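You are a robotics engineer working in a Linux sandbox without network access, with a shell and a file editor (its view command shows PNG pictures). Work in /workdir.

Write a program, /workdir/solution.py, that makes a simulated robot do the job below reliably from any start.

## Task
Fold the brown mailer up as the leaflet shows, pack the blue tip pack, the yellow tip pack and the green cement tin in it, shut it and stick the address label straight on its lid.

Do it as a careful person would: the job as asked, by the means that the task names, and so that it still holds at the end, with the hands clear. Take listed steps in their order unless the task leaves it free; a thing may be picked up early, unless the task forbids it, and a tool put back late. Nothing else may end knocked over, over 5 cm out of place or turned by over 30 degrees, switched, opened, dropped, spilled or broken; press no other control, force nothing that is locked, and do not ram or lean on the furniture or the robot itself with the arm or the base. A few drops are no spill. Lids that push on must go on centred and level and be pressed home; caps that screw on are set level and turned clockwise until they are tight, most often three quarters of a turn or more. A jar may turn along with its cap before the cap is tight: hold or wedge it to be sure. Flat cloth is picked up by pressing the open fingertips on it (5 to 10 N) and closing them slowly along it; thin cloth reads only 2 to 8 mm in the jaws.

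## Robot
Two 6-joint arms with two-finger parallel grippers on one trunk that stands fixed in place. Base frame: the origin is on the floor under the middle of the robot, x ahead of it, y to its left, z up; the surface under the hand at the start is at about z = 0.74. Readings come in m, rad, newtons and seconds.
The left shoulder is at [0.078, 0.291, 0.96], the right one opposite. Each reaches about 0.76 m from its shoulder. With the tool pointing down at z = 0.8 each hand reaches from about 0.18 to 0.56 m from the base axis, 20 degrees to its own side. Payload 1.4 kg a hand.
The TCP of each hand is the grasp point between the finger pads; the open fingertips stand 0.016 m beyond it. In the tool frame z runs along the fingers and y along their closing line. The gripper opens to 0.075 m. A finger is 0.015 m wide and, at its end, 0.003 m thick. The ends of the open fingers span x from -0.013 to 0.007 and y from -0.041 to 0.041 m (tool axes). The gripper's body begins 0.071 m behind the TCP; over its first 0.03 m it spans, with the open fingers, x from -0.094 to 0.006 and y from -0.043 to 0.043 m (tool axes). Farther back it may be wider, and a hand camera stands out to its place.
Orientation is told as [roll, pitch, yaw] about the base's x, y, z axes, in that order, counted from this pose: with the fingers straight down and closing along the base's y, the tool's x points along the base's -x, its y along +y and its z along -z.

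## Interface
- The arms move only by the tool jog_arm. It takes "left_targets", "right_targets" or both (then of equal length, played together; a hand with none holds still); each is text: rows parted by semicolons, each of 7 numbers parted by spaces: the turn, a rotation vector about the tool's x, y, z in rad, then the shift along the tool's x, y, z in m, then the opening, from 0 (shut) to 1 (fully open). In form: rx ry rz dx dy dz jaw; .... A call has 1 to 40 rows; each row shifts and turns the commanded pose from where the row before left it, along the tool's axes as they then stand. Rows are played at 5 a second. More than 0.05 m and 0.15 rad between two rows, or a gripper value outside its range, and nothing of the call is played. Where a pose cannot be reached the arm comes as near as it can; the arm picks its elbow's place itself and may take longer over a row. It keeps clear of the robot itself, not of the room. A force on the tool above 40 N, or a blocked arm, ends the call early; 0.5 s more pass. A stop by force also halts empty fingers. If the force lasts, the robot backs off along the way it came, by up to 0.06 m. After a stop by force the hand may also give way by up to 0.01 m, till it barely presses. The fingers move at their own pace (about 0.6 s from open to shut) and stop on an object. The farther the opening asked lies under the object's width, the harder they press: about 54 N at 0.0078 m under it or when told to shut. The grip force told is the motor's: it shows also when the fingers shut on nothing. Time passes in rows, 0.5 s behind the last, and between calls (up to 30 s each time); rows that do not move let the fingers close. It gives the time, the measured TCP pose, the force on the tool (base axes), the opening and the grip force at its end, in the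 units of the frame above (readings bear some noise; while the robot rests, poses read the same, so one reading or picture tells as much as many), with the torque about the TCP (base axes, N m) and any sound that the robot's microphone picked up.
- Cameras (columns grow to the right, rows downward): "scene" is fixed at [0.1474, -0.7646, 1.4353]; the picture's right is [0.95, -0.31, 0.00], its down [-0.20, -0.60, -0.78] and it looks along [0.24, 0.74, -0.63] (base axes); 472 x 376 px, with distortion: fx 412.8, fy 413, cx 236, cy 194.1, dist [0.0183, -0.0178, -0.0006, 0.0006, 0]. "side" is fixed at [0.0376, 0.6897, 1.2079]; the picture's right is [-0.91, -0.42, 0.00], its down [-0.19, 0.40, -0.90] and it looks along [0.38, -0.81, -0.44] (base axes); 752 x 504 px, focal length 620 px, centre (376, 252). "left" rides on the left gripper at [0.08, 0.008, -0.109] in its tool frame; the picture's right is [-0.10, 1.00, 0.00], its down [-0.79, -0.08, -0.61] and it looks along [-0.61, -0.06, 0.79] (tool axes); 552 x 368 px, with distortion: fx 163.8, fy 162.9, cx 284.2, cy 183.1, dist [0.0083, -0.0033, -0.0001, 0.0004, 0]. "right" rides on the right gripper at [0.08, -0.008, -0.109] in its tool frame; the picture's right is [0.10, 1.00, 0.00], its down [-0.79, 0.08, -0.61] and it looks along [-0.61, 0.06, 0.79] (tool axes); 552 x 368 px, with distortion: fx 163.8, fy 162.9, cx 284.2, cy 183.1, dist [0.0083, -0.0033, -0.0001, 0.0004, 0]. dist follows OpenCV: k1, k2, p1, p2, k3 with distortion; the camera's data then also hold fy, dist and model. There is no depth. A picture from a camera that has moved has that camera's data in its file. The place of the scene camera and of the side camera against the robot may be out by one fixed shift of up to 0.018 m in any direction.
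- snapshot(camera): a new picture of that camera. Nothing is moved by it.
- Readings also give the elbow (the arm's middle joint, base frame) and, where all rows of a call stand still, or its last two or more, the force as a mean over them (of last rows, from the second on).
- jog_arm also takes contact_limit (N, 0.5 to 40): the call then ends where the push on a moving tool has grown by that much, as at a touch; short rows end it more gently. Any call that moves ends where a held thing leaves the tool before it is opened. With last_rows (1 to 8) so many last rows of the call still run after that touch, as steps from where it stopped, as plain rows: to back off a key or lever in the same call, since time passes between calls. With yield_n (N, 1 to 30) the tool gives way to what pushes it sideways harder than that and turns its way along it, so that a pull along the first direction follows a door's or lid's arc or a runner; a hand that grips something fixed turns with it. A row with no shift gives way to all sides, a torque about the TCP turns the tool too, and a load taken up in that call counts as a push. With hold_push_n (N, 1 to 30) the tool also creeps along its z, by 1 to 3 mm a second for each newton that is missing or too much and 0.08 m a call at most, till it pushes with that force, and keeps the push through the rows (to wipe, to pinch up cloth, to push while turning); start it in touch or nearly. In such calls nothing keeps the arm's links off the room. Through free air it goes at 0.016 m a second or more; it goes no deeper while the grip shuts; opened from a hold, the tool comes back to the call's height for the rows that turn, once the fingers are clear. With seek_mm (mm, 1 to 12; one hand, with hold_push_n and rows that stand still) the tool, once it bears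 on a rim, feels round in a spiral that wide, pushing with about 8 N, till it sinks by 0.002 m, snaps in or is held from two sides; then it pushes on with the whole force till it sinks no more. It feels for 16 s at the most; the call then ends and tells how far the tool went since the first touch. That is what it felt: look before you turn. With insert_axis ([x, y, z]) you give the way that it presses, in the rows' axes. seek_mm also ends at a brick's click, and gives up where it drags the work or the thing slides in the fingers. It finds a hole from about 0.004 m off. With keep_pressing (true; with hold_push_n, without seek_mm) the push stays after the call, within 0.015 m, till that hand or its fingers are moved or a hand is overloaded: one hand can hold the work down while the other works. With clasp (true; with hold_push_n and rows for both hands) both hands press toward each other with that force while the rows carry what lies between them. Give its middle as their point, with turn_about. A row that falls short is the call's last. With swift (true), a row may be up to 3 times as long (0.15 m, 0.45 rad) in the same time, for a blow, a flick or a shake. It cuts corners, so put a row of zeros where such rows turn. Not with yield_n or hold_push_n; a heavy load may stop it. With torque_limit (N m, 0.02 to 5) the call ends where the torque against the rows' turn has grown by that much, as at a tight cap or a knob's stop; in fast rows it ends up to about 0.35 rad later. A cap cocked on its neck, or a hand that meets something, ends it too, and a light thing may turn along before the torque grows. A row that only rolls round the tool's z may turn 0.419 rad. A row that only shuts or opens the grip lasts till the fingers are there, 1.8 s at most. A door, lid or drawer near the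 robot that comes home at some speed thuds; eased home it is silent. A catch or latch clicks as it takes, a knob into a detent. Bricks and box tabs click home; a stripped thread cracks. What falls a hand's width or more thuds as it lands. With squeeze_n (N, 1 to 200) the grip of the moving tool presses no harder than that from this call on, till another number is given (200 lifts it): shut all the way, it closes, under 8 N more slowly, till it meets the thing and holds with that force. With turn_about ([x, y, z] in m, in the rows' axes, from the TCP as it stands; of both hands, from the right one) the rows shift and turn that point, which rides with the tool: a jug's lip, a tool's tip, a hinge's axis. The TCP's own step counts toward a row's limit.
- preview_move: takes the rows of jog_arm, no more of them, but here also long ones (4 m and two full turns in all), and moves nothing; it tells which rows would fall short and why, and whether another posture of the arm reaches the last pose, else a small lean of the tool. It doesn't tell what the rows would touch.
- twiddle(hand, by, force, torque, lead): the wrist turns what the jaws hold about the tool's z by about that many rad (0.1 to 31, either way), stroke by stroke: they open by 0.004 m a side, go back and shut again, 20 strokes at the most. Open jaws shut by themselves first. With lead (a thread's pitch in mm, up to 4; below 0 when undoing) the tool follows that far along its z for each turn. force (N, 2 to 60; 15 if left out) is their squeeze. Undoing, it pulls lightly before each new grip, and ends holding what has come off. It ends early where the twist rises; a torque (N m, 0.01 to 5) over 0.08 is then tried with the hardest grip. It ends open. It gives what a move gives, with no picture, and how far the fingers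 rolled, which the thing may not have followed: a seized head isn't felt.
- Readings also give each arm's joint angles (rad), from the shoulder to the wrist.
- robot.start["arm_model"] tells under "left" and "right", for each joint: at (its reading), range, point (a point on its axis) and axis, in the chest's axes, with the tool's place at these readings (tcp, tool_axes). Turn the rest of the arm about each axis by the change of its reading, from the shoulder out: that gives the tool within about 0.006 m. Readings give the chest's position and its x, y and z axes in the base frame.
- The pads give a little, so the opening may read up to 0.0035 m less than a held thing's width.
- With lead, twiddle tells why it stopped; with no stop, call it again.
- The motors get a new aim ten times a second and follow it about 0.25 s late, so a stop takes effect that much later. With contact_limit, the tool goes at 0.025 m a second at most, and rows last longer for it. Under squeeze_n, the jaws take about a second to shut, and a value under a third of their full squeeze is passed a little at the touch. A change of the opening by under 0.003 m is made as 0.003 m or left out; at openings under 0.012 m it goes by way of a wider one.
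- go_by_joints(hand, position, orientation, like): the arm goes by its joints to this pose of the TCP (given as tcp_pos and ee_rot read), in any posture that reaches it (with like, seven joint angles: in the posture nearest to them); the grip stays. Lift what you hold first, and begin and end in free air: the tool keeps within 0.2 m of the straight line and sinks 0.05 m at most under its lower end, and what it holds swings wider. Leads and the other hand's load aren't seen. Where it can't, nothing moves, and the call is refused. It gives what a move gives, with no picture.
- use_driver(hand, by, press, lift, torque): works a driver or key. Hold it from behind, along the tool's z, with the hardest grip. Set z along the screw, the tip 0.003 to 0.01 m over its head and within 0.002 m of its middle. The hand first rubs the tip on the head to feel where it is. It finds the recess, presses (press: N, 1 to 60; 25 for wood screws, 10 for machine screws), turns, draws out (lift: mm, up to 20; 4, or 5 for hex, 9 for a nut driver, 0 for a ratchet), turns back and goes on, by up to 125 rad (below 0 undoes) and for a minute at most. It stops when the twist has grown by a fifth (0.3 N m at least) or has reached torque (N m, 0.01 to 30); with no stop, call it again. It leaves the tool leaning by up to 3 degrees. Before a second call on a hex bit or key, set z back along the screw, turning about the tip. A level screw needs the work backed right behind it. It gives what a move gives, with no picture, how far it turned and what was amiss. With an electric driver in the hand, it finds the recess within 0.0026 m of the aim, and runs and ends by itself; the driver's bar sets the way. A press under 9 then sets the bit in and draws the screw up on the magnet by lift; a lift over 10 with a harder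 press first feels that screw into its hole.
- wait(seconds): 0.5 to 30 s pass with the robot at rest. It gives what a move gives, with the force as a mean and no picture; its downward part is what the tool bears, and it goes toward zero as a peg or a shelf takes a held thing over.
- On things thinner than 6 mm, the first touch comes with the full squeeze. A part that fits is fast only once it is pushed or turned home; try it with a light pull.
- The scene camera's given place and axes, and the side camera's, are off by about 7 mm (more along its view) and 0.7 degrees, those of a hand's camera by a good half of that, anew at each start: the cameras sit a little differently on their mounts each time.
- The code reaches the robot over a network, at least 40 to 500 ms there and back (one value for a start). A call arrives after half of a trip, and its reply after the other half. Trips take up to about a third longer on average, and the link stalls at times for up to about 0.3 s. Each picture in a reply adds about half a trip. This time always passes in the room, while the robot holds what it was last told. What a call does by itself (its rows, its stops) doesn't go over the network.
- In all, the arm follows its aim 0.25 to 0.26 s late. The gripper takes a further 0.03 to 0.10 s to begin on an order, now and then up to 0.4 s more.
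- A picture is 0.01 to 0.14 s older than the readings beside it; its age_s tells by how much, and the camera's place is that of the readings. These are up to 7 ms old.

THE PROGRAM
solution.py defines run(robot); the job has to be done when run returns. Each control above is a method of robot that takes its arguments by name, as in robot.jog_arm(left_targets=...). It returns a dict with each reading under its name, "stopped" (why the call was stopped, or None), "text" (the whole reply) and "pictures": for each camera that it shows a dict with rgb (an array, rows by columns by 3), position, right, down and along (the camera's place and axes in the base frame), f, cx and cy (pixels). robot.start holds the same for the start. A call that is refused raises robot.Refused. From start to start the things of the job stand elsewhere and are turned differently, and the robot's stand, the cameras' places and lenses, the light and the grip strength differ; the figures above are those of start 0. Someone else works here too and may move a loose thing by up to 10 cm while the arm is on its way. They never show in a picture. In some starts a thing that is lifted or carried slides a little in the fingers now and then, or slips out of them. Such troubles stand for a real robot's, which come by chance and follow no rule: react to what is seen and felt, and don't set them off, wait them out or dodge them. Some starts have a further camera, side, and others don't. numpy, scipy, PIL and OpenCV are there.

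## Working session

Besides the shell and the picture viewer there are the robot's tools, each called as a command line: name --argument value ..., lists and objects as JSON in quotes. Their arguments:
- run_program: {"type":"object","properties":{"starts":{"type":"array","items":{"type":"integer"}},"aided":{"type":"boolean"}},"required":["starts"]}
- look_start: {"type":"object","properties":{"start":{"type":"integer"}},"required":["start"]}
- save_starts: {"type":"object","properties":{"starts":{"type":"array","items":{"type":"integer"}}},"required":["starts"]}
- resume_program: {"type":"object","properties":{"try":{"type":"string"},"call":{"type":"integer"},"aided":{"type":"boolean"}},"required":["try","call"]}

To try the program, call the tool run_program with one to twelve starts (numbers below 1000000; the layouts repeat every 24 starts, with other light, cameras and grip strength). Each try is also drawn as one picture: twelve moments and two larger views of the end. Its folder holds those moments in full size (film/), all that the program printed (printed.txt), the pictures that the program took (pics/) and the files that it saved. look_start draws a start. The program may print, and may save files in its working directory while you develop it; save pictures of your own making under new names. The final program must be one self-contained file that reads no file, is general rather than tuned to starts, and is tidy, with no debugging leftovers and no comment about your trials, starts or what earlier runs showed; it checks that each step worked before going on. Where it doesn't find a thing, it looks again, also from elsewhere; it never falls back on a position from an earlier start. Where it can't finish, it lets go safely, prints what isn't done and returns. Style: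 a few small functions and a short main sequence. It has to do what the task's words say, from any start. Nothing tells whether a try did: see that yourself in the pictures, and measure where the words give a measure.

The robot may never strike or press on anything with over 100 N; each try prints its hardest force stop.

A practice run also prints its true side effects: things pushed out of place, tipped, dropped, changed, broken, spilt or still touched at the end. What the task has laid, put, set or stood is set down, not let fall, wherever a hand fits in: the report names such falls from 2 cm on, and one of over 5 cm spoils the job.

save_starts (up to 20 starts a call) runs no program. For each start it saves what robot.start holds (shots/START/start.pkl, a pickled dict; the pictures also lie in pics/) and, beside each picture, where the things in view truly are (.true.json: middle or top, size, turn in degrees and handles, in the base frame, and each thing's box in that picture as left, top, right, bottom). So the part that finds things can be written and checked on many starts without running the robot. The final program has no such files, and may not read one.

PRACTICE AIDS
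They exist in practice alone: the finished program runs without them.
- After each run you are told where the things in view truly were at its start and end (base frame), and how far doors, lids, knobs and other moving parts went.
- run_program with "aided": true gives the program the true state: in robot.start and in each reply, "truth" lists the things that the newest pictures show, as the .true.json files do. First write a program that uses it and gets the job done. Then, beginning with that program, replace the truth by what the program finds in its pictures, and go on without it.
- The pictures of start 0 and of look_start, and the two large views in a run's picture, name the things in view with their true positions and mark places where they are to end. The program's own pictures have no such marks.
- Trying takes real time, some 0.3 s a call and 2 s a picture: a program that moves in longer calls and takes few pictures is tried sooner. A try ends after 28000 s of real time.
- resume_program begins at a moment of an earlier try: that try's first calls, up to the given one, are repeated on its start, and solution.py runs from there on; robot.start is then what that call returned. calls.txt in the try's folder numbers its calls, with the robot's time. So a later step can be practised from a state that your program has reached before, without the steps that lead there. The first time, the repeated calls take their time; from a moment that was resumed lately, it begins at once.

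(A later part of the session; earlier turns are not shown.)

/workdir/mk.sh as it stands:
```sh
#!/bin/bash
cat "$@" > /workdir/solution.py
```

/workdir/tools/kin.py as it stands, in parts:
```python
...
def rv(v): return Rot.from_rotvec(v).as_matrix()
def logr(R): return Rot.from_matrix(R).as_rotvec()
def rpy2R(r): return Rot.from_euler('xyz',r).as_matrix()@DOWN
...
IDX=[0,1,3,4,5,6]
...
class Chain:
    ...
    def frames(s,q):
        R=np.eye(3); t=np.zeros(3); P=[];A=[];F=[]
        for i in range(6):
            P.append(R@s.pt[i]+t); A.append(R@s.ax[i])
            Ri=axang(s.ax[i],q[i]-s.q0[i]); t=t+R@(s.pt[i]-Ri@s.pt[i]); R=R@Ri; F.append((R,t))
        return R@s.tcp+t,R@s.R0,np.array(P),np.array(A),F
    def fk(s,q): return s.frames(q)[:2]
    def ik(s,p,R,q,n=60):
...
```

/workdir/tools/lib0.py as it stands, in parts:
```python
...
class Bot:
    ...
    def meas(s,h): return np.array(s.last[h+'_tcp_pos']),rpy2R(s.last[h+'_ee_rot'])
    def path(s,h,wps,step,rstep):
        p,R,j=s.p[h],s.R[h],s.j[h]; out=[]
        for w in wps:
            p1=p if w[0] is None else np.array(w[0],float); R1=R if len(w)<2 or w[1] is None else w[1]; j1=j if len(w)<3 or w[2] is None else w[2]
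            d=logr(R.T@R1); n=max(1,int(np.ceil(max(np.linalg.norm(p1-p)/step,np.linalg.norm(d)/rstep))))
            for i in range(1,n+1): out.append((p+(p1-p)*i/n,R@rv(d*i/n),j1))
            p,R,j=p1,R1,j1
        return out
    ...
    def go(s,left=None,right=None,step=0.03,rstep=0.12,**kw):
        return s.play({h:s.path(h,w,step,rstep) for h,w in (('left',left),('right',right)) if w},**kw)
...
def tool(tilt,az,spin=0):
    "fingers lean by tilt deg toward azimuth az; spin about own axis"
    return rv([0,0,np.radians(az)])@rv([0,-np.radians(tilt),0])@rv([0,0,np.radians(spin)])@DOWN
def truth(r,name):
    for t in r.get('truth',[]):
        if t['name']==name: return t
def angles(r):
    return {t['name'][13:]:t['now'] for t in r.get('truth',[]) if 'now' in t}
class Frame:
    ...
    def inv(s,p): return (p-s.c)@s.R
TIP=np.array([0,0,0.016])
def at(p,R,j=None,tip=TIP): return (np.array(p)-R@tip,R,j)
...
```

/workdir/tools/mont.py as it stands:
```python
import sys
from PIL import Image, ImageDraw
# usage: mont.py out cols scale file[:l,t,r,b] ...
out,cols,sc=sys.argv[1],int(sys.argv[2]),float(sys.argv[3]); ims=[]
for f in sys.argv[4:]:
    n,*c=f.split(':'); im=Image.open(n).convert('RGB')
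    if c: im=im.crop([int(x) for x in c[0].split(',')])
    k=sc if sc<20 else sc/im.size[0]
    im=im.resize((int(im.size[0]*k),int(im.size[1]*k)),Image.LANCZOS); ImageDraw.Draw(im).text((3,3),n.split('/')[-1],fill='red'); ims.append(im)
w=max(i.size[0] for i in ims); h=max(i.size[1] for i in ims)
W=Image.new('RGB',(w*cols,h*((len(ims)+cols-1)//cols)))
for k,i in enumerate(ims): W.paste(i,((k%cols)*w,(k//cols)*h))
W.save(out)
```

run_program --starts '[6]'

```text
start 6: the program ran to its end; ended at 20 s after 12 calls; force stops 0; side effects: none; picture: runs/007_start6/film.png
truly, at the start (base frame, m): brown mailer middle [0.435, -0.05, 0.741], turned -86.0 degrees; blue tip pack middle [0.344, 0.237, 0.749], turned 49.0 degrees; brown mailer inside top [0.439, -0.049, 0.743], turned -86.0 degrees; yellow tip pack middle [0.643, 0.233, 0.749], turned 103.0 degrees; green cement tin middle [0.71, 0.117, 0.748], turned 29.0 degrees; address label middle [0.552, -0.327, 0.815], turned -113.0 degrees; brown mailer front wall middle [0.343, -0.057, 0.741], turned to -0.0 degrees (shut 90.0, open 0.0); brown mailer left inner wall middle [0.419, 0.164, 0.741], turned to 0.0 degrees (shut 90.0, open 0.0); brown mailer right front ear middle [0.353, -0.177, 0.741], turned to -0.0 degrees (shut 90.0, open 0.0); brown mailer left wall top middle [0.422, 0.125, 0.741], turned to 0.0 degrees (shut 90.0, open 0.0); brown mailer left outer wall middle [0.425, 0.085, 0.741], turned to -0.0 degrees (shut 90.0, open 0.0); brown mailer left front ear middle [0.335, 0.063, 0.741], turned to -0.0 degrees (shut 90.0, open 0.0); brown mailer right outer wall middle [0.446, -0.184, 0.741], turned to -0.0 degrees (shut 90.0, open 0.0); brown mailer right wall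 top middle [0.449, -0.224, 0.741], turned to 0.0 degrees (shut 90.0, open 0.0); brown mailer left back ear middle [0.517, 0.077, 0.741], turned to 0.0 degrees (shut 90.0, open 0.0); brown mailer right inner wall middle [0.452, -0.263, 0.741], turned to 0.0 degrees (shut 90.0, open 0.0)
truly, at the end (base frame, m): brown mailer middle [0.435, -0.05, 0.741], turned -86.0 degrees; blue tip pack middle [0.344, 0.237, 0.749], turned 49.0 degrees; brown mailer inside top [0.439, -0.049, 0.743], turned -86.0 degrees; yellow tip pack middle [0.643, 0.233, 0.749], turned 103.0 degrees; green cement tin middle [0.71, 0.117, 0.748], turned 29.0 degrees; address label middle [0.552, -0.327, 0.815], turned -113.0 degrees; white dye bottle middle [0.385, -0.63, 0.782], turned -90.0 degrees; brown mailer left inner wall middle [0.419, 0.164, 0.741], turned to 0.0 degrees (shut 90.0, open 0.0); brown polish tin middle [0.385, -0.72, 0.757], turned 90.0 degrees; brown mailer left wall top middle [0.422, 0.125, 0.741], turned to 0.0 degrees (shut 90.0, open 0.0); brown mailer left front ear middle [0.335, 0.063, 0.741], turned to -0.0 degrees (shut 90.0, open 0.0); brown mailer left outer wall middle [0.425, 0.085, 0.741], turned to -0.0 degrees (shut 90.0, open 0.0); dauber brush middle [0.495, -0.63, 0.778], turned 90.0 degrees; black polish tin middle [0.385, -0.81, 0.757], turned 90.0 degrees; black polish lid middle [0.495, -0.72, 0.747], turned 90.0 degrees; brown mailer left back ear middle [0.517, 0.077, 0.741], turned to 0.0 degrees (shut 90.0, open 0.0)
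truly, parts that move: brown mailer front wall turns from 90 (shut) to 0 (open) degrees: -0 at the start, -0 to -0 on the way, -0 at the end; brown mailer left inner wall turns from 90 (shut) to 0 (open) degrees: 0 at the start, 0 to 0 on the way, 0 at the end; brown mailer right front ear turns from 90 (shut) to 0 (open) degrees: -0 at the start, -0 to -0 on the way, -0 at the end; brown mailer left wall top turns from 90 (shut) to 0 (open) degrees: 0 at the start, 0 to 0 on the way, 0 at the end; brown mailer left outer wall turns from 90 (shut) to 0 (open) degrees: -0 at the start, -0 to -0 on the way, -0 at the end; brown mailer left front ear turns from 90 (shut) to 0 (open) degrees: -0 at the start, -0 to -0 on the way, -0 at the end; brown mailer right outer wall turns from 90 (shut) to 0 (open) degrees: -0 at the start, -0 to -0 on the way, -0 at the end; brown mailer right wall top turns from 90 (shut) to 0 (open) degrees: 0 at the start, 0 to 0 on the way, 0 at the end
[ 0.2262 -0.5643  1.0397] [ 0.498   0.8306 -0.2492]
0.9999980774880001
 l t4.2 p [0.3023 0.3005 0.9992] err mm [ 2.3  0.5 -0.8] deg [ 0.3  0.2 -0. ] F [0.9, -1.1, 1.4] w 0.0 44.7
 r t4.2 p [ 0.2212 -0.5708  0.9999] err mm [ 0.1  2.1 -1.1] deg [0.3 0.  0.1] F [-0.2, 0.1, 2.3] w 0.0749 0.0
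 l t8.9 p [0.3022 0.3006 0.9992] err mm [ 2.2  0.6 -0.8] deg [0.3 0.2 0.1] F [2.8, -0.1, 0.9] w 0.0 44.7
 r t8.9 p [ 0.2204 -0.5736  1.001 ] err mm [-0.7 -0.7 -0. ] deg [0.1 0.1 0.2] F [1.4, -0.4, 0.9] w 0.0749 0.0
 l t13.9 p [0.3021 0.3007 0.9992] err mm [ 2.1  0.7 -0.8] deg [0.3 0.2 0.1] F [2.0, -0.2, 0.1] w 0.0 44.8
 r t13.9 p [ 0.2219 -0.5728  1.0014] err mm [0.8 0.1 0.4] deg [0.1 0.3 0.4] F [3.5, -5.8, 3.2] w 0.0749 0.0
 l t18.8 p [0.302  0.3007 0.9991] err mm [ 2.   0.7 -0.9] deg [0.3 0.2 0.1] F [1.3, -0.2, 0.5] w 0.0 44.9
 r t18.8 p [ 0.2209 -0.5741  1.0014] err mm [-0.2 -1.2  0.4] deg [-0.  -0.1 -0.3] F [2.6, -6.0, 2.7] w 0.0 44.5
```

```bash
cd /workdir; cat > tools/cam.py <<'E'
import numpy as np
def project(c,P):
    X=(np.atleast_2d(P)-c['position'])@np.array([c['right'],c['down'],c['along']]).T
    x,y=X[:,0]/X[:,2],X[:,1]/X[:,2]
    k1,k2,p1,p2,k3=c.get('dist',np.zeros(5)); r=x*x+y*y; g=1+k1*r+k2*r*r+k3*r**3
    return np.c_[c['f']*(x*g+2*p1*x*y+p2*(r+2*x*x))+c['cx'],c.get('fy',c['f'])*(y*g+p1*(r+2*y*y)+2*p2*x*y)+c['cy']]
E
python3 - <<'E'
import sys; sys.path.insert(0,'tools')
from cam import *
import pickle,cv2
o=pickle.load(open('runs/007_start6/grip.pkl','rb')); ims=[]
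for (p,R),c,h,w in o:
    im=np.clip((c['rgb']/255.)**0.5*300,0,255).astype(np.uint8)[...,::-1].copy()
    for e in np.eye(3): cv2.line(im,tuple(project(c,p)[0].astype(int).tolist()),tuple(project(c,p+R@e*0.02)[0].astype(int).tolist()),(e[::-1]*255).tolist())
    ims.append(im[:440,100:700])
cv2.imwrite('v/a.png',cv2.resize(np.vstack([np.hstack(ims[:2]),np.hstack(ims[2:])]),None,fx=1.4,fy=1.4))
E
```

```text
(no output)
```

View /workdir/v/a.png

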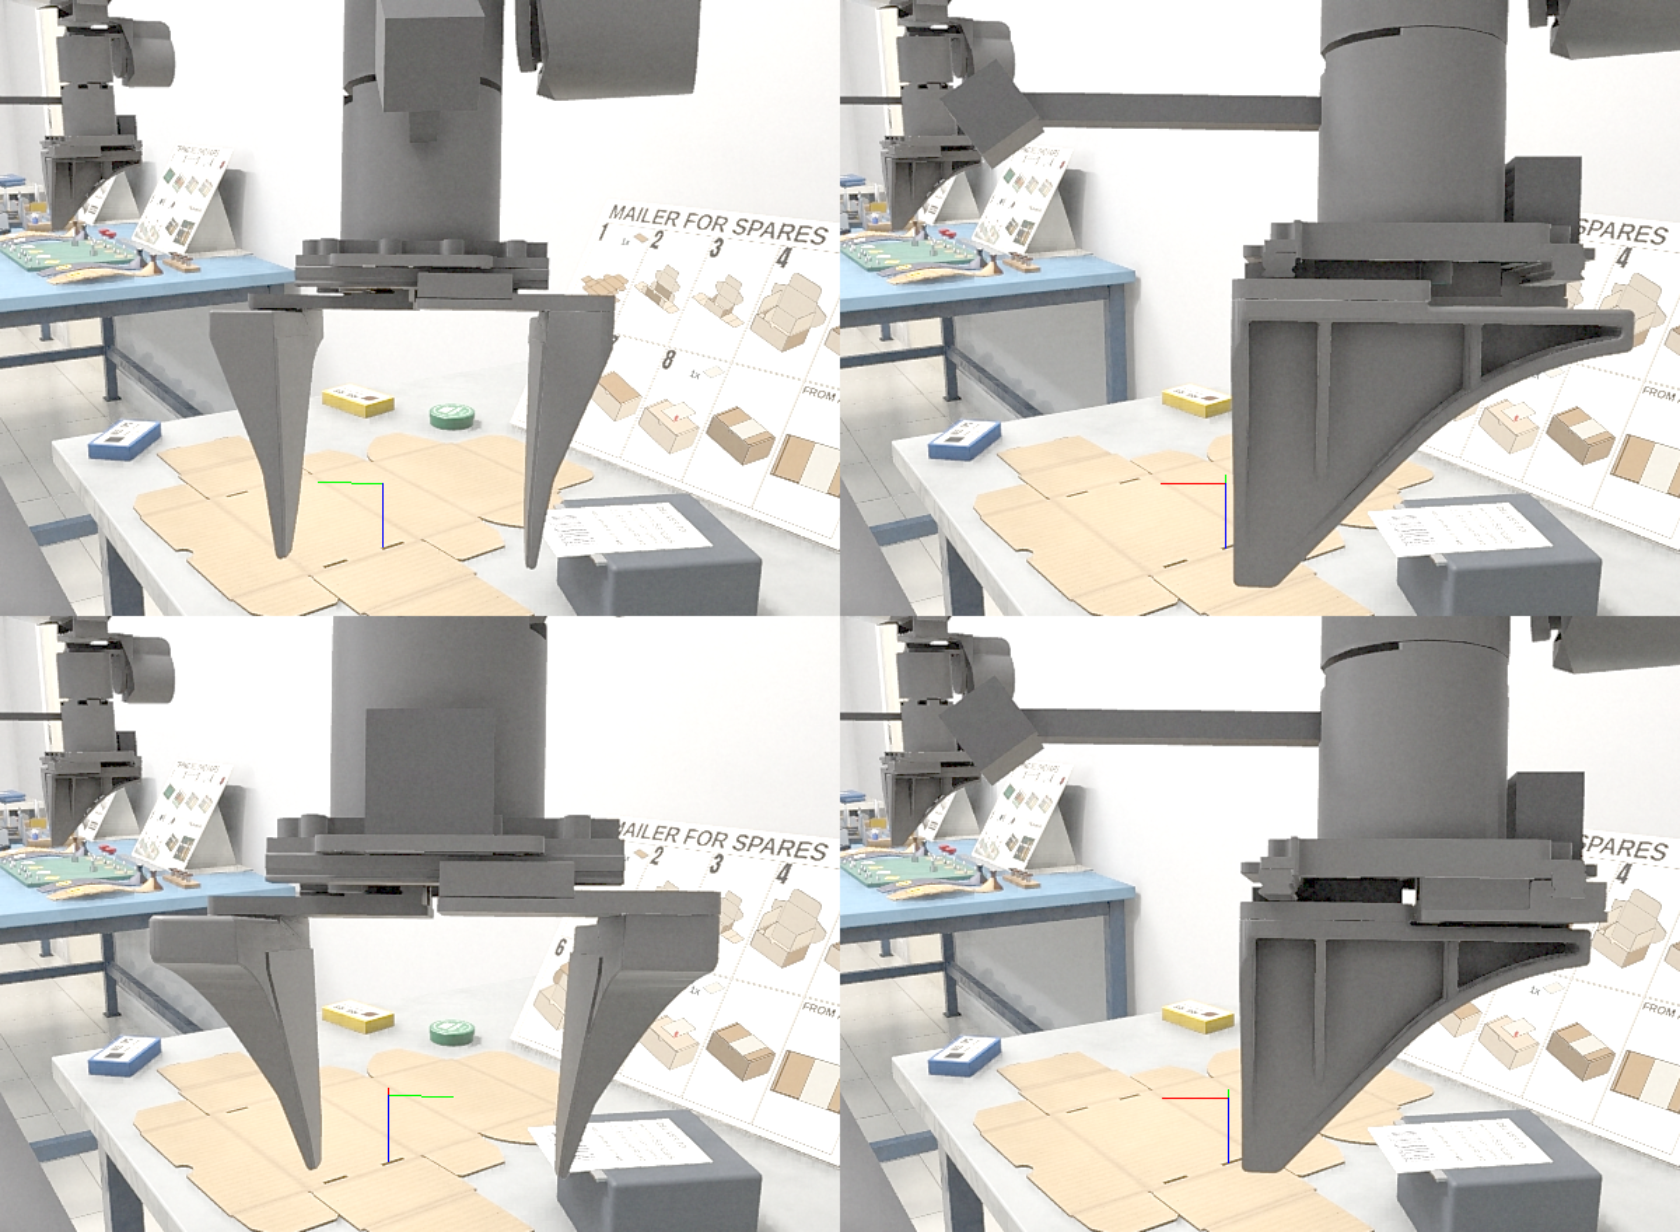

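```bash
cd /workdir
cat >> tools/lib0.py <<'E'
def unit(v): v=np.array(v,float); return v/np.linalg.norm(v)
def ori(M,z,x):
    z=unit(z); x=np.array(x,float); x=unit(x-z*(x@z)); return M.R@np.array([x,np.cross(z,x),z]).T
def T(d): return np.tan(np.radians(d))
E
cat > exp/e4.py <<'E'
def run(robot):
    b=Bot(robot); M=Frame(truth(robot.start,'brown mailer'))
    RR=ori(M,[-T(35),0,-1],[1,0,0]); RL=ori(M,[0,T(15),-1],[-1,0,0])
    def st(tag):
        a=angles(b.last); m=truth(b.last,'brown mailer')
        print(tag,'tip',M.inv(b.meas('left')[0]+b.meas('left')[1]@TIP),b.last['left_wrist_force'],a.get('front wall'),m and (m['centre'],m['yaw'],m['tilt']))
    u=-0.03
    b.go(left=[at(M(u,-0.145,0.2),RL,0),at(M(u,-0.145,0.03),RL,0)],right=[at(M(u+0.03,0.04,0.2),RR,0),at(M(u+0.03,0.04,0.03),RR,0)])
    b.go(left=[at(M(u,-0.145,-0.006),RL,0)],right=[at(M(u+0.03,0.04,-0.025),RR,0)],step=0.008); st('down')
    b.go(left=[at(M(u,-0.122,-0.003),RL,0)],step=0.005); st('push')
    for c in ('left','side'): r=robot.snapshot(camera=c)
    def arc(a,r=0.064): return at(M(u,-0.0563-r*np.cos(np.radians(a)),r*np.sin(np.radians(a))),RL,0)
    for a in (5,10,20,30,45):
        b.go(left=[arc(a)],step=0.005); st(a)
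    for c in ('left','side'): r=robot.snapshot(camera=c)
    b.go(left=[arc(20,0.1)],step=0.01); st('back')
E
./mk.sh tools/kin.py tools/lib0.py exp/e4.py
```

```text
(no output)
```

run_program --starts '[11]' --aided true

```text
start 11: the program ran to its end; ended at 17 s after 13 calls; force stops 0; side effects: parcel is still touched; picture: runs/008_start11/film.png
truly, at the start (base frame, m): brown mailer middle [0.421, -0.001, 0.741], turned -98.0 degrees; blue tip pack middle [0.369, 0.274, 0.749], turned -116.0 degrees; brown mailer inside top [0.425, -0.001, 0.743], turned -98.0 degrees; yellow tip pack middle [0.551, 0.285, 0.749], turned 166.0 degrees; green cement tin middle [0.632, 0.184, 0.748], turned 66.0 degrees; address label middle [0.54, -0.367, 0.815], turned -99.0 degrees; brown mailer right front ear middle [0.313, -0.107, 0.741], turned to -0.0 degrees (shut 90.0, open 0.0); brown mailer right outer wall middle [0.402, -0.135, 0.741], turned to -0.0 degrees (shut 90.0, open 0.0); brown mailer right wall top middle [0.396, -0.174, 0.741], turned to 0.0 degrees (shut 90.0, open 0.0); brown mailer right inner wall middle [0.391, -0.213, 0.741], turned to 0.0 degrees (shut 90.0, open 0.0); brown mailer front wall middle [0.329, 0.012, 0.741], turned to -0.0 degrees (shut 90.0, open 0.0); brown mailer right back ear middle [0.495, -0.133, 0.741], turned to 0.0 degrees (shut 90.0, open 0.0); brown mailer back wall middle [0.513, -0.014, 0.741], turned to -0.0 degrees (shut 90.0, open 0.0); brown mailer left front ear middle [0.347, 0.131, 0.741], turned to -0.0 degrees (shut 90.0, open 0.0); brown mailer right lid wing middle [0.587, -0.139, 0.741], turned to 0.0 degrees (shut 90.0, open 0.0); brown mailer left outer wall middle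 [0.439, 0.133, 0.741], turned to -0.0 degrees (shut 90.0, open 0.0)
truly, at the end (base frame, m): brown mailer middle [0.43, 0.006, 0.741], turned -98.0 degrees; blue tip pack middle [0.369, 0.274, 0.749], turned -116.0 degrees; brown mailer inside top [0.433, 0.006, 0.743], turned -98.0 degrees; yellow tip pack middle [0.551, 0.285, 0.749], turned 166.0 degrees; green cement tin middle [0.632, 0.184, 0.748], turned 66.0 degrees; address label middle [0.54, -0.367, 0.815], turned -99.0 degrees; brown mailer back wall middle [0.522, -0.007, 0.741], turned to 0.0 degrees (shut 90.0, open 0.0); brown mailer front wall middle [0.338, 0.02, 0.742], turned to -0.0 degrees (shut 90.0, open 0.0); brown mailer left front ear middle [0.356, 0.139, 0.742], turned to 0.0 degrees (shut 90.0, open 0.0); brown mailer right back ear middle [0.503, -0.126, 0.742], turned to 0.0 degrees (shut 90.0, open 0.0); brown mailer right outer wall middle [0.41, -0.127, 0.742], turned to 0.0 degrees (shut 90.0, open 0.0); brown mailer left back ear middle [0.537, 0.112, 0.742], turned to 0.0 degrees (shut 90.0, open 0.0); brown mailer lid middle [0.612, -0.02, 0.741], turned to -0.0 degrees (shut 90.0, open 0.0); brown mailer left outer wall middle [0.449, 0.14, 0.741], turned to 0.0 degrees (shut 90.0, open 0.0); brown mailer right wall top middle [0.404, -0.167, 0.742], turned to 0.0 degrees (shut 90.0, open 0.0); brown mailer right front ear middle [0.322, -0.099, 0.742], turned to 0.0 degrees (shut 90.0, open 0.0)
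truly, parts that move: brown mailer right front ear turns from 90 (shut) to 0 (open) degrees: -0 at the start, -0 to -0 on the way, 0 at the end; brown mailer right outer wall turns from 90 (shut) to 0 (open) degrees: -0 at the start, -0 to -0 on the way, 0 at the end; brown mailer right wall top turns from 90 (shut) to 0 (open) degrees: 0 at the start, 0 to 0 on the way, 0 at the end; brown mailer right inner wall turns from 90 (shut) to 0 (open) degrees: 0 at the start, 0 to 0 on the way, 0 at the end; brown mailer front wall turns from 90 (shut) to 0 (open) degrees: -0 at the start, -0 to -0 on the way, -0 at the end; brown mailer right back ear turns from 90 (shut) to 0 (open) degrees: 0 at the start, 0 to 0 on the way, 0 at the end; brown mailer back wall turns from 90 (shut) to 0 (open) degrees: -0 at the start, -0 to -0 on the way, 0 at the end; brown mailer left front ear turns from 90 (shut) to 0 (open) degrees: -0 at the start, -0 to -0 on the way, 0 at the end
down tip [-0.0271 -0.1443  0.0052] [-2.5, 0.5, 10.1] 0.0 ([0.427, 0.005, 0.741], -98.0, 0)
push tip [-0.0289 -0.1425  0.0043] [-10.0, 3.1, 10.4] 0.0 ([0.427, 0.005, 0.741], -98.0, 0)
5 tip [-0.0308 -0.1262  0.0077] [-0.9, -0.5, 3.2] 0.0 ([0.428, 0.006, 0.741], -98.0, 0)
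10 tip [-0.0303 -0.1239  0.0088] [-1.0, 0.3, -0.6] -0.0 ([0.429, 0.006, 0.741], -98.0, 0)
20 tip [-0.0288 -0.1195  0.0186] [-0.8, 0.6, -1.3] -0.0 ([0.429, 0.006, 0.741], -98.0, 0)
30 tip [-0.0293 -0.1145  0.0285] [-0.6, 0.4, -1.6] -0.0 ([0.429, 0.006, 0.741], -98.0, 0)
45 tip [-0.0298 -0.1038  0.0415] [0.2, -0.2, -2.4] -0.0 ([0.429, 0.006, 0.741], -98.0, 0)
back tip [-0.0309 -0.1509  0.0328] [1.2, -0.7, 0.3] -0.0 ([0.429, 0.006, 0.741], -98.0, 0)
```

```bash
cd /workdir; cat > exp/e4.py <<'E'
def run(robot):
    b=Bot(robot); M=Frame(truth(robot.start,'brown mailer'))
    RR=ori(M,[-T(35),0,-1],[1,0,0]); RL=ori(M,[0,T(15),-1],[-1,0,0])
    def tip(h): return M.inv(b.meas(h)[0]+b.meas(h)[1]@TIP)
    def st(tag):
        a=angles(b.last); m=truth(b.last,'brown mailer')
        print(tag,'tip',tip('left'),b.last['left_wrist_force'],b.last['right_wrist_force'],a.get('front wall'),m and (m['centre'],m['yaw'],m['tilt']))
    u=-0.03
    b.go(left=[at(M(u,-0.145,0.2),RL,0),at(M(u,-0.145,0.03),RL,0)],right=[at(M(u+0.03,0.04,0.2),RR,0),at(M(u+0.03,0.04,0.03),RR,0)])
    b.go(left=[at(M(u,-0.145,-0.002),RL,0)],right=[at(M(u+0.03,0.04,-0.025),RR,0)],step=0.008); st('down')
    zt=tip('left')[2]
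    M=Frame(truth(b.last,'brown mailer'))
    b.go(left=[at(M(u,-0.145,zt),RL,0)],step=0.005); st('light')
    for v in (-0.135,-0.13,-0.125,-0.12):
        b.go(left=[at(M(u,v,zt-0.001),RL,0)],step=0.005); st('push')
    for c in ('left','side'): r=robot.snapshot(camera=c)
    def arc(a,r=0.064): return at(M(u,-0.0563-r*np.cos(np.radians(a)),zt+r*np.sin(np.radians(a))),RL,0)
    for a in (5,10,20,30,45):
        b.go(left=[arc(a)],step=0.005); st(a)
    for c in ('left','side'): r=robot.snapshot(camera=c)
    b.go(left=[arc(20,0.1)],step=0.01); st('back')
E
./mk.sh tools/kin.py tools/lib0.py exp/e4.py
```

```text
(no output)
```

run_program --starts '[11]' --aided true

```text
start 11: the program ran to its end; ended at 22 s after 17 calls; force stops 0; side effects: parcel is still touched; picture: runs/009_start11/film.png
truly, at the start (base frame, m): brown mailer middle [0.421, -0.001, 0.741], turned -98.0 degrees; blue tip pack middle [0.369, 0.274, 0.749], turned -116.0 degrees; brown mailer inside top [0.425, -0.001, 0.743], turned -98.0 degrees; yellow tip pack middle [0.551, 0.285, 0.749], turned 166.0 degrees; green cement tin middle [0.632, 0.184, 0.748], turned 66.0 degrees; address label middle [0.54, -0.367, 0.815], turned -99.0 degrees; brown mailer right front ear middle [0.313, -0.107, 0.741], turned to -0.0 degrees (shut 90.0, open 0.0); brown mailer right outer wall middle [0.402, -0.135, 0.741], turned to -0.0 degrees (shut 90.0, open 0.0); brown mailer right wall top middle [0.396, -0.174, 0.741], turned to 0.0 degrees (shut 90.0, open 0.0); brown mailer right inner wall middle [0.391, -0.213, 0.741], turned to 0.0 degrees (shut 90.0, open 0.0); brown mailer front wall middle [0.329, 0.012, 0.741], turned to -0.0 degrees (shut 90.0,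 open 0.0); brown mailer right back ear middle [0.495, -0.133, 0.741], turned to 0.0 degrees (shut 90.0, open 0.0); brown mailer back wall middle [0.513, -0.014, 0.741], turned to -0.0 degrees (shut 90.0, open 0.0); brown mailer left front ear middle [0.347, 0.131, 0.741], turned to -0.0 degrees (shut 90.0, open 0.0); brown mailer right lid wing middle [0.587, -0.139, 0.741], turned to 0.0 degrees (shut 90.0, open 0.0); brown mailer left outer wall middle [0.439, 0.133, 0.741], turned to -0.0 degrees (shut 90.0, open 0.0)
truly, at the end (base frame, m): brown mailer middle [0.431, 0.008, 0.741], turned -98.0 degrees; blue tip pack middle [0.369, 0.274, 0.749], turned -116.0 degrees; brown mailer inside top [0.435, 0.007, 0.743], turned -98.0 degrees; yellow tip pack middle [0.551, 0.285, 0.749], turned 166.0 degrees; green cement tin middle [0.632, 0.184, 0.748], turned 66.0 degrees; address label middle [0.54, -0.367, 0.815], turned -99.0 degrees; brown mailer back wall middle [0.524, -0.006, 0.741], turned to 0.0 degrees (shut 90.0, open 0.0); brown mailer front wall middle [0.34, 0.021, 0.742], turned to -0.0 degrees (shut 90.0, open 0.0); brown mailer left front ear middle [0.358, 0.14, 0.742], turned to 0.0 degrees (shut 90.0, open 0.0); brown mailer right back ear middle [0.504, -0.125, 0.742], turned to 0.0 degrees (shut 90.0, open 0.0); brown mailer right outer wall middle [0.411, -0.126, 0.742], turned to 0.0 degrees (shut 90.0, open 0.0); brown mailer left back ear middle [0.54, 0.113, 0.742], turned to 0.0 degrees (shut 90.0, open 0.0); brown mailer lid middle [0.614, -0.019, 0.741], turned to -0.0 degrees (shut 90.0, open 0.0); brown mailer left outer wall middle [0.451, 0.141, 0.741], turned to 0.0 degrees (shut 90.0, open 0.0); brown mailer right wall top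 middle [0.406, -0.165, 0.742], turned to -0.0 degrees (shut 90.0, open 0.0); brown mailer right front ear middle [0.323, -0.098, 0.742], turned to 0.0 degrees (shut 90.0, open 0.0)
truly, parts that move: brown mailer right front ear turns from 90 (shut) to 0 (open) degrees: -0 at the start, -0 to -0 on the way, 0 at the end; brown mailer right outer wall turns from 90 (shut) to 0 (open) degrees: -0 at the start, -0 to -0 on the way, 0 at the end; brown mailer right wall top turns from 90 (shut) to 0 (open) degrees: 0 at the start, 0 to 0 on the way, -0 at the end; brown mailer right inner wall turns from 90 (shut) to 0 (open) degrees: 0 at the start, 0 to 0 on the way, 0 at the end; brown mailer front wall turns from 90 (shut) to 0 (open) degrees: -0 at the start, -0 to -0 on the way, -0 at the end; brown mailer right back ear turns from 90 (shut) to 0 (open) degrees: 0 at the start, 0 to 0 on the way, 0 at the end; brown mailer back wall turns from 90 (shut) to 0 (open) degrees: -0 at the start, -0 to -0 on the way, 0 at the end; brown mailer left front ear turns from 90 (shut) to 0 (open) degrees: -0 at the start, -0 to -0 on the way, 0 at the end
down tip [-0.0275 -0.1446  0.0055] [-2.3, 0.8, 7.3] [-7.1, -5.0, 10.9] 0.0 ([0.427, 0.005, 0.741], -98.0, 0)
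light tip [-0.0251 -0.146   0.0058] [1.2, -2.4, -0.1] [-4.3, -3.8, 12.3] 0.0 ([0.427, 0.005, 0.741], -98.0, 0)
push tip [-0.0281 -0.1393  0.0058] [-1.6, 1.6, 2.0] [-5.1, -2.9, 11.6] 0.0 ([0.427, 0.005, 0.741], -98.0, 0)
push tip [-0.0281 -0.135   0.0058] [0.3, -2.7, -1.1] [-5.5, -4.4, 12.0] 0.0 ([0.427, 0.005, 0.741], -98.0, 0)
push tip [-0.0299 -0.1315  0.0055] [-3.5, 1.3, 3.8] [-4.4, -2.9, 11.1] -0.0 ([0.428, 0.006, 0.741], -98.0, 0)
push tip [-0.0314 -0.1293  0.0054] [-3.5, 1.5, 3.6] [-4.3, -3.4, 10.6] -0.0 ([0.43, 0.007, 0.741], -98.0, 0)
5 tip [-0.0322 -0.1284  0.0065] [-2.1, 0.8, -0.1] [-4.4, -3.2, 10.5] -0.0 ([0.431, 0.008, 0.741], -98.0, 0)
10 tip [-0.0315 -0.1261  0.0114] [0.1, 0.5, -1.2] [-4.2, -2.6, 10.7] -0.0 ([0.431, 0.008, 0.741], -98.0, 0)
20 tip [-0.0292 -0.1196  0.0228] [1.4, -2.3, -1.9] [-4.9, -2.7, 10.9] -0.0 ([0.431, 0.008, 0.741], -98.0, 0)
30 tip [-0.0296 -0.1144  0.0332] [0.1, -1.6, -2.1] [-5.0, -3.1, 10.5] -0.0 ([0.431, 0.008, 0.741], -98.0, 0)
45 tip [-0.0307 -0.1035  0.0467] [0.4, 0.5, -1.4] [-4.2, -2.6, 10.7] -0.0 ([0.431, 0.008, 0.741], -98.0, 0)
back tip [-0.0308 -0.1502  0.0375] [1.4, -1.1, -0.4] [-4.6, -3.4, 11.9] -0.0 ([0.431, 0.008, 0.741], -98.0, 0)
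```

```bash
cd /workdir; P=runs/009_start11/pics; ls $P | grep png | tr '\n' ' '; python3 tools/mont.py v/a.png 2 700 $(ls $P/0[01][1-9]_left.png | head -1):200,110,360,220 $(ls $P/0[01][1-9]_side.png | head -1):180,270,340,380
```

```text
000_left.png 000_right.png 000_scene.png 000_side.png 010_left.png 011_side.png 018_left.png 019_side.png 
```

View /workdir/v/a.png

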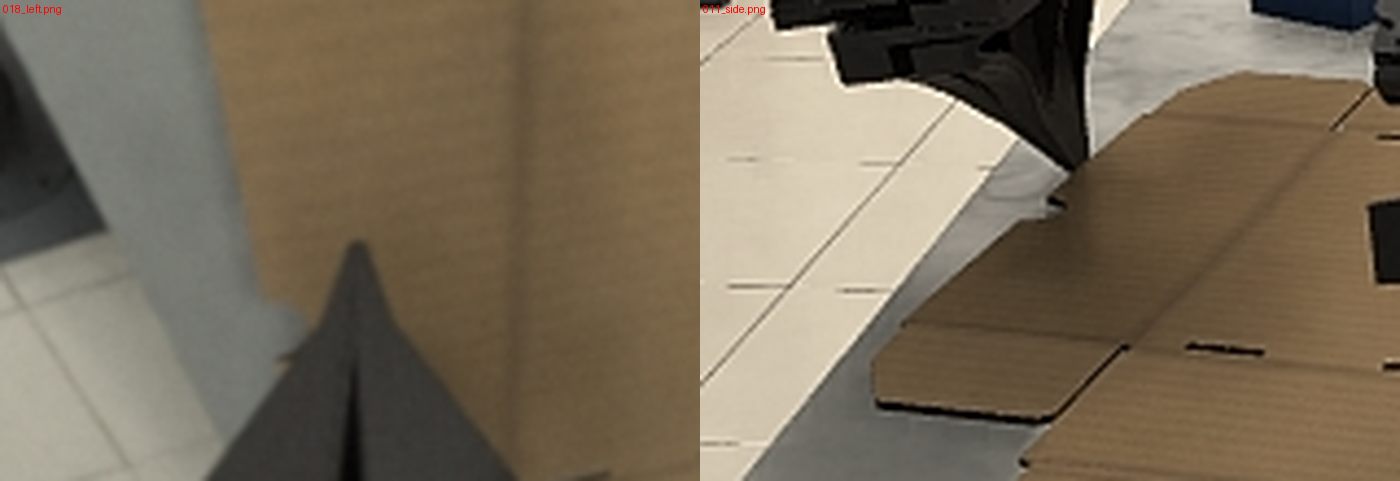

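```bash
cd /workdir; P=runs/009_start11/pics; python3 tools/mont.py v/a.png 1 800 $P/010_left.png:230,130,330,190
```

```text
(no output)
```

View /workdir/v/a.png

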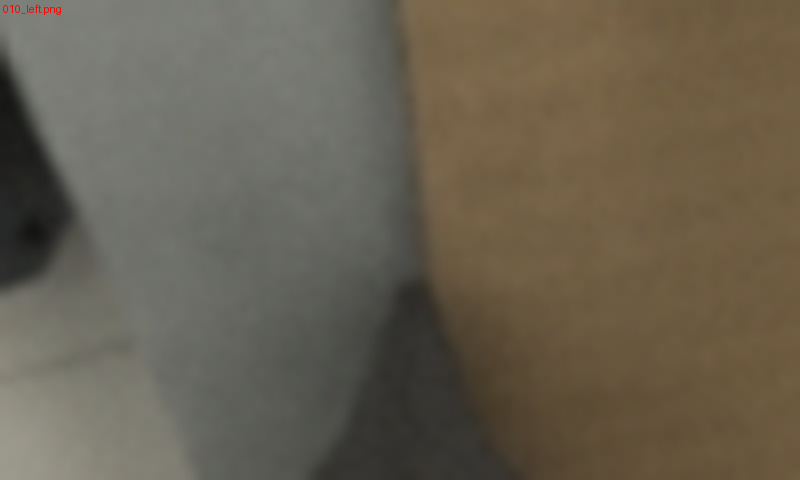

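```bash
cd /workdir; cat > exp/e6.py <<'E'
def run(robot):
    b=Bot(robot); C={h:Chain(robot.start['arm_model'][h]) for h in H}
    rng=np.random.default_rng(0); D=[]
    for p,R in (([0.33,0.42,0.0],tool(0,0)),([0.48,0.40,0.0],tool(30,-20,30))):
        p=np.array(p)+[0,0,0.74]; 
        h='right'; p=p*[1,-1,1]+[0,0.2,0]
        b.go(right=[at(p+[0,0,0.2],R,0),at(p+[0,0,0.02],R,0)]); b.go(right=[at(p+[0,0,-0.02],R,0)],step=0.008)
        for k in range(12):
            b.go(right=[at(p+[0,0,-0.02]+rng.uniform(-0.008,0.008,3),rv(rng.uniform(-0.04,0.04,3))@R,0),(None,),(None,),(None,)])
            q=np.array(b.last[h+'_joint angles'])[IDX]; q,_=C[h].ik(*b.meas(h),q); qc,e=C[h].ik(b.p[h],b.R[h],q)
            p0,R0,P,A,_=C[h].frames(q); J=np.vstack([np.cross(A,p0-P).T,A.T])
            D.append((q-qc,J.T@np.r_[b.last[h+'_wrist_force'],b.last[h+'_ft_torque']]))
        b.go(right=[at(p+[0,0,0.1],R,0)])
    D=np.array(D)
    for i in range(6):
        k=np.polyfit(D[:,0,i],D[:,1,i],1); print(i,k,np.std(np.polyval(k,D[:,0,i])-D[:,1,i]),np.ptp(D[:,0,i]))
E
./mk.sh tools/kin.py tools/lib0.py exp/e6.py
```

```text
(no output)
```

run_program --starts '[11]' --aided true

```text
start 11: the program ran to its end; ended at 47 s after 30 calls; force stops 0; side effects: none; picture: runs/010_start11/film.png
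truly, at the start (base frame, m): brown mailer middle [0.421, -0.001, 0.741], turned -98.0 degrees; blue tip pack middle [0.369, 0.274, 0.749], turned -116.0 degrees; brown mailer inside top [0.425, -0.001, 0.743], turned -98.0 degrees; yellow tip pack middle [0.551, 0.285, 0.749], turned 166.0 degrees; green cement tin middle [0.632, 0.184, 0.748], turned 66.0 degrees; address label middle [0.54, -0.367, 0.815], turned -99.0 degrees; brown mailer right front ear middle [0.313, -0.107, 0.741], turned to -0.0 degrees (shut 90.0, open 0.0); brown mailer right outer wall middle [0.402, -0.135, 0.741], turned to -0.0 degrees (shut 90.0, open 0.0); brown mailer right wall top middle [0.396, -0.174, 0.741], turned to 0.0 degrees (shut 90.0, open 0.0); brown mailer right inner wall middle [0.391, -0.213, 0.741], turned to 0.0 degrees (shut 90.0, open 0.0); brown mailer front wall middle [0.329, 0.012, 0.741], turned to -0.0 degrees (shut 90.0, open 0.0); brown mailer right back ear middle [0.495, -0.133, 0.741], turned to 0.0 degrees (shut 90.0, open 0.0); brown mailer back wall middle [0.513, -0.014, 0.741], turned to -0.0 degrees (shut 90.0, open 0.0); brown mailer left front ear middle [0.347, 0.131, 0.741], turned to -0.0 degrees (shut 90.0, open 0.0); brown mailer right lid wing middle [0.587, -0.139, 0.741], turned to 0.0 degrees (shut 90.0, open 0.0); brown mailer left outer wall middle [0.439, 0.133, 0.741], turned to -0.0 degrees (shut 90.0, open 0.0)
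truly, at the end (base frame, m): brown mailer middle [0.42, -0.001, 0.742], turned -98.0 degrees; blue tip pack middle [0.369, 0.274, 0.749], turned -116.0 degrees; brown mailer inside top [0.424, -0.001, 0.743], turned -98.0 degrees; yellow tip pack middle [0.551, 0.285, 0.749], turned 166.0 degrees; green cement tin middle [0.632, 0.184, 0.748], turned 66.0 degrees; address label middle [0.54, -0.367, 0.815], turned -99.0 degrees; brown mailer right back ear middle [0.494, -0.132, 0.742], turned to -0.0 degrees (shut 90.0, open 0.0); brown mailer right wall top middle [0.396, -0.174, 0.742], turned to -0.0 degrees (shut 90.0, open 0.0); brown mailer right inner wall middle [0.39, -0.213, 0.742], turned to 0.0 degrees (shut 90.0, open 0.0); brown mailer right outer wall middle [0.402, -0.134, 0.742], turned to 0.0 degrees (shut 90.0, open 0.0); brown mailer right lid wing middle [0.587, -0.139, 0.742], turned to -0.0 degrees (shut 90.0, open 0.0); label feeder middle [0.565, -0.371, 0.777], turned -99.0 degrees; brown mailer right front ear middle [0.313, -0.107, 0.742], turned to -0.0 degrees (shut 90.0, open 0.0); brown mailer back wall middle [0.513, -0.014, 0.742], turned to -0.2 degrees (shut 90.0, open 0.0); brown mailer lid middle [0.603, -0.026, 0.742], turned to 0.1 degrees (shut 90.0, open 0.0); brown mailer front wall middle [0.329, 0.012, 0.742], turned to 0.1 degrees (shut 90.0, open 0.0)
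truly, parts that move: brown mailer right front ear turns from 90 (shut) to 0 (open) degrees: -0 at the start, -0 to -0 on the way, -0 at the end; brown mailer right outer wall turns from 90 (shut) to 0 (open) degrees: -0 at the start, -0 to -0 on the way, 0 at the end; brown mailer right wall top turns from 90 (shut) to 0 (open) degrees: 0 at the start, 0 to 0 on the way, -0 at the end; brown mailer right inner wall turns from 90 (shut) to 0 (open) degrees: 0 at the start, 0 to 0 on the way, 0 at the end; brown mailer front wall turns from 90 (shut) to 0 (open) degrees: -0 at the start, -0 to 0.1 on the way, 0.1 at the end; brown mailer right back ear turns from 90 (shut) to 0 (open) degrees: 0 at the start, 0 to 0 on the way, -0 at the end; brown mailer back wall turns from 90 (shut) to 0 (open) degrees: -0 at the start, -0.2 to -0 on the way, -0.2 at the end; brown mailer left front ear turns from 90 (shut) to 0 (open) degrees: -0 at the start, -0 to -0 on the way, -0 at the end
0 [58.7559  0.0515] 0.18229237127566167 0.03346824678405991
1 [55.9942 -1.2537] 0.5385155739822552 0.04489863504617342
2 [87.0292  0.1266] 0.30658757063379993 0.04346637663529429
3 [9.2347 0.0882] 0.4464078609997446 0.09358050593004619
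4 [9.9781 0.0107] 0.1437852553828273 0.09626550066602246
5 [ 7.5797 -0.0185] 0.060790489544519155 0.028841036150016153
```

```bash
cd /workdir
cat > tools/lib1.py <<'E'
import os, pickle, time
np.set_printoptions(precision=4,suppress=True,linewidth=200)
H=('left','right'); KP=np.array([80,80,80,10,10,10.]); TIP=np.array([0,0,0.016])
def unit(v): v=np.array(v,float); return v/np.linalg.norm(v)
def T(d): return np.tan(np.radians(d))
def notes(r):
    return ' // '.join(l for l in r['text'].split('\n') if l and not l.startswith(('t:','left_','right_','chest','left joints','right joints')))
def truth(r,name):
    for t in r.get('truth',[]):
        if t['name']==name: return t
def angles(r):
    return {t['name'][13:]:t['now'] for t in r.get('truth',[]) if 'now' in t}
class Frame:
    def __init__(s,t):
        s.c=np.array([t['centre'][0],t['centre'][1],0.74]); s.a=t['yaw']; s.R=rv([0,0,np.radians(s.a)])
    def __call__(s,u,v,z): return s.c+s.R@[u,v,z]
    def inv(s,p): return (p-s.c)@s.R
    def ori(s,z,x):
        z=unit(z); x=np.array(x,float); x=unit(x-z*(x@z)); return s.R@np.array([x,np.cross(z,x),z]).T
    def W(s,p,R=None,j=None,F=(0,0,0)): return (s(*p),R,j,s.R@np.array(F,float))
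class Bot:
    "goal=(tip position, R, jaw, force on the work)"
    def __init__(s,robot):
        s.r=robot; s.last=robot.start; s.C={h:Chain(robot.start['arm_model'][h]) for h in H}; s.n=0
        s.sync()
        s.goal={h:(s.tip(h),s.cmd[h][1],min(1,s.last[h+'_width']/0.075),np.zeros(3)) for h in H}
    def sync(s): s.cmd={h:s.meas(h) for h in H}
    def meas(s,h): return np.array(s.last[h+'_tcp_pos']),rpy2R(s.last[h+'_ee_rot'])
    def tip(s,h): p,R=s.meas(h); return p+R@TIP
    def q(s,h): return np.array(s.last[h+'_joint angles'])[IDX]
    def path(s,h,wps,step,rstep):
        g=s.goal[h]; out=[]; q=s.q(h)
        for w in wps:
            w=list(w)+[None]*(4-len(w)); w=[a if a is not None else c for a,c in zip(w,g)]
            d=logr(g[1].T@w[1]); n=max(1,int(np.ceil(max(np.linalg.norm(w[0]-g[0])/step,np.linalg.norm(d)/rstep,np.linalg.norm(w[3]-g[3])/4))))
            for i in range(1,n+1):
                k=i/n; p=g[0]+(w[0]-g[0])*k; R=g[1]@rv(d*k); F=g[3]+(w[3]-g[3])*k
                q,e=s.C[h].ik(p-R@TIP,R,q)
                if e>2e-3: print('IK',h,p,round(e,4),q)
                _,_,P,A,_=s.C[h].frames(q)
                out.append((*s.C[h].fk(q+np.cross(A,p-P)@F/KP),w[2]))
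            g=w
        s.goal[h]=g
        return out
    def call(s,name,**kw):
        r=getattr(s.r,name)(**kw); s.n+=1
        if 't' in r: s.last=r
        return r
    def snap(s,*cams):
        return [s.call('snapshot',camera=c) for c in cams][-1]
    def go(s,left=None,right=None,step=0.03,rstep=0.1,**kw):
        paths={h:s.path(h,w,step,rstep) for h,w in (('left',left),('right',right)) if w}
        n=max(len(v) for v in paths.values())
        for k in range(0,n,40):
            a={}
            for h,v in paths.items():
                rows=[]
                for i in range(k,min(n,k+40)):
                    p,R,j=v[min(i,len(v)-1)]; p0,R0=s.cmd[h]
                    rows.append(' '.join('%.5f'%x for x in np.r_[logr(R0.T@R),R0.T@(p-p0),j])); s.cmd[h]=(p,R)
                a[h+'_targets']=';'.join(rows)
            r=s.call('jog_arm',**a,**kw)
            if notes(r): print('NOTE',notes(r)[:200])
            if r['stopped'] or 'out of reach' in r['text']: s.sync(); break
        return s.last
    def save(s,name,**kw):
        pickle.dump((s.C,s.cmd,s.goal,s.n,kw),open('/workdir/ck/'+name+'.pkl','wb')); print('CK',name,s.n)
def load(robot,name):
    b=Bot.__new__(Bot); b.r=robot; b.last=robot.start
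    b.C,b.cmd,b.goal,b.n,kw=pickle.load(open('/workdir/ck/'+name+'.pkl','rb')); return b,kw
E
mkdir -p ck
cat > exp/e4.py <<'E'
def run(robot):
    b=Bot(robot); M=Frame(truth(robot.start,'brown mailer'))
    RR=M.ori([-T(35),0,-1],[1,0,0]); RL=M.ori([0,T(10),-1],[-1,0,0])
    def tip(h): return M.inv(b.tip(h))
    def st(tag):
        a=angles(b.last); m=truth(b.last,'brown mailer')
        print(tag,'tip',tip('left'),b.last['left_wrist_force']@M.R,b.last['right_wrist_force']@M.R,a.get('front wall'),m and (m['centre'],m['yaw'],m['tilt']))
    u=-0.03
    b.go(left=[M.W((u,-0.145,0.2),RL,0),M.W((u,-0.145,0.02))],right=[M.W((u+0.02,0.04,0.2),RR,0),M.W((u+0.02,0.04,0.02))])
    b.go(left=[M.W((u,-0.145,0.004),F=(0,0,-3))],right=[M.W((u+0.02,0.04,0.005)),M.W((u+0.02,0.04,0.005),F=(0,0,-18))],step=0.008); st('down')
    zt=tip('left')[2]
    M=Frame(truth(b.last,'brown mailer'))
    b.go(left=[M.W((u,-0.145,zt),F=(0,0,-0.5)),M.W((u,-0.132,zt),F=(0,0,-0.5))],step=0.005); st('light')
    for f in (3,6):
        b.go(left=[M.W((u,-0.132,zt),F=(0,f,-0.5))],step=0.005); st('push')
    b.save('push')
    def arc(a,f,r=0.0755): 
        a=np.radians(a); return M.W((u,-0.0563-r*np.cos(a),zt+r*np.sin(a)),F=(0,f*np.cos(a),-f*np.sin(a)*0))
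    for a,f in ((2,6),(4,6),(6,6),(9,5),(12,4),(20,3),(30,2),(45,2)):
        b.go(left=[arc(a,f)],step=0.005); st(a)
    b.snap('left','side')
    b.go(left=[arc(20,0,0.1)],step=0.01); st('back')
E
./mk.sh tools/kin.py tools/lib1.py exp/e4.py
```

```text
(no output)
```

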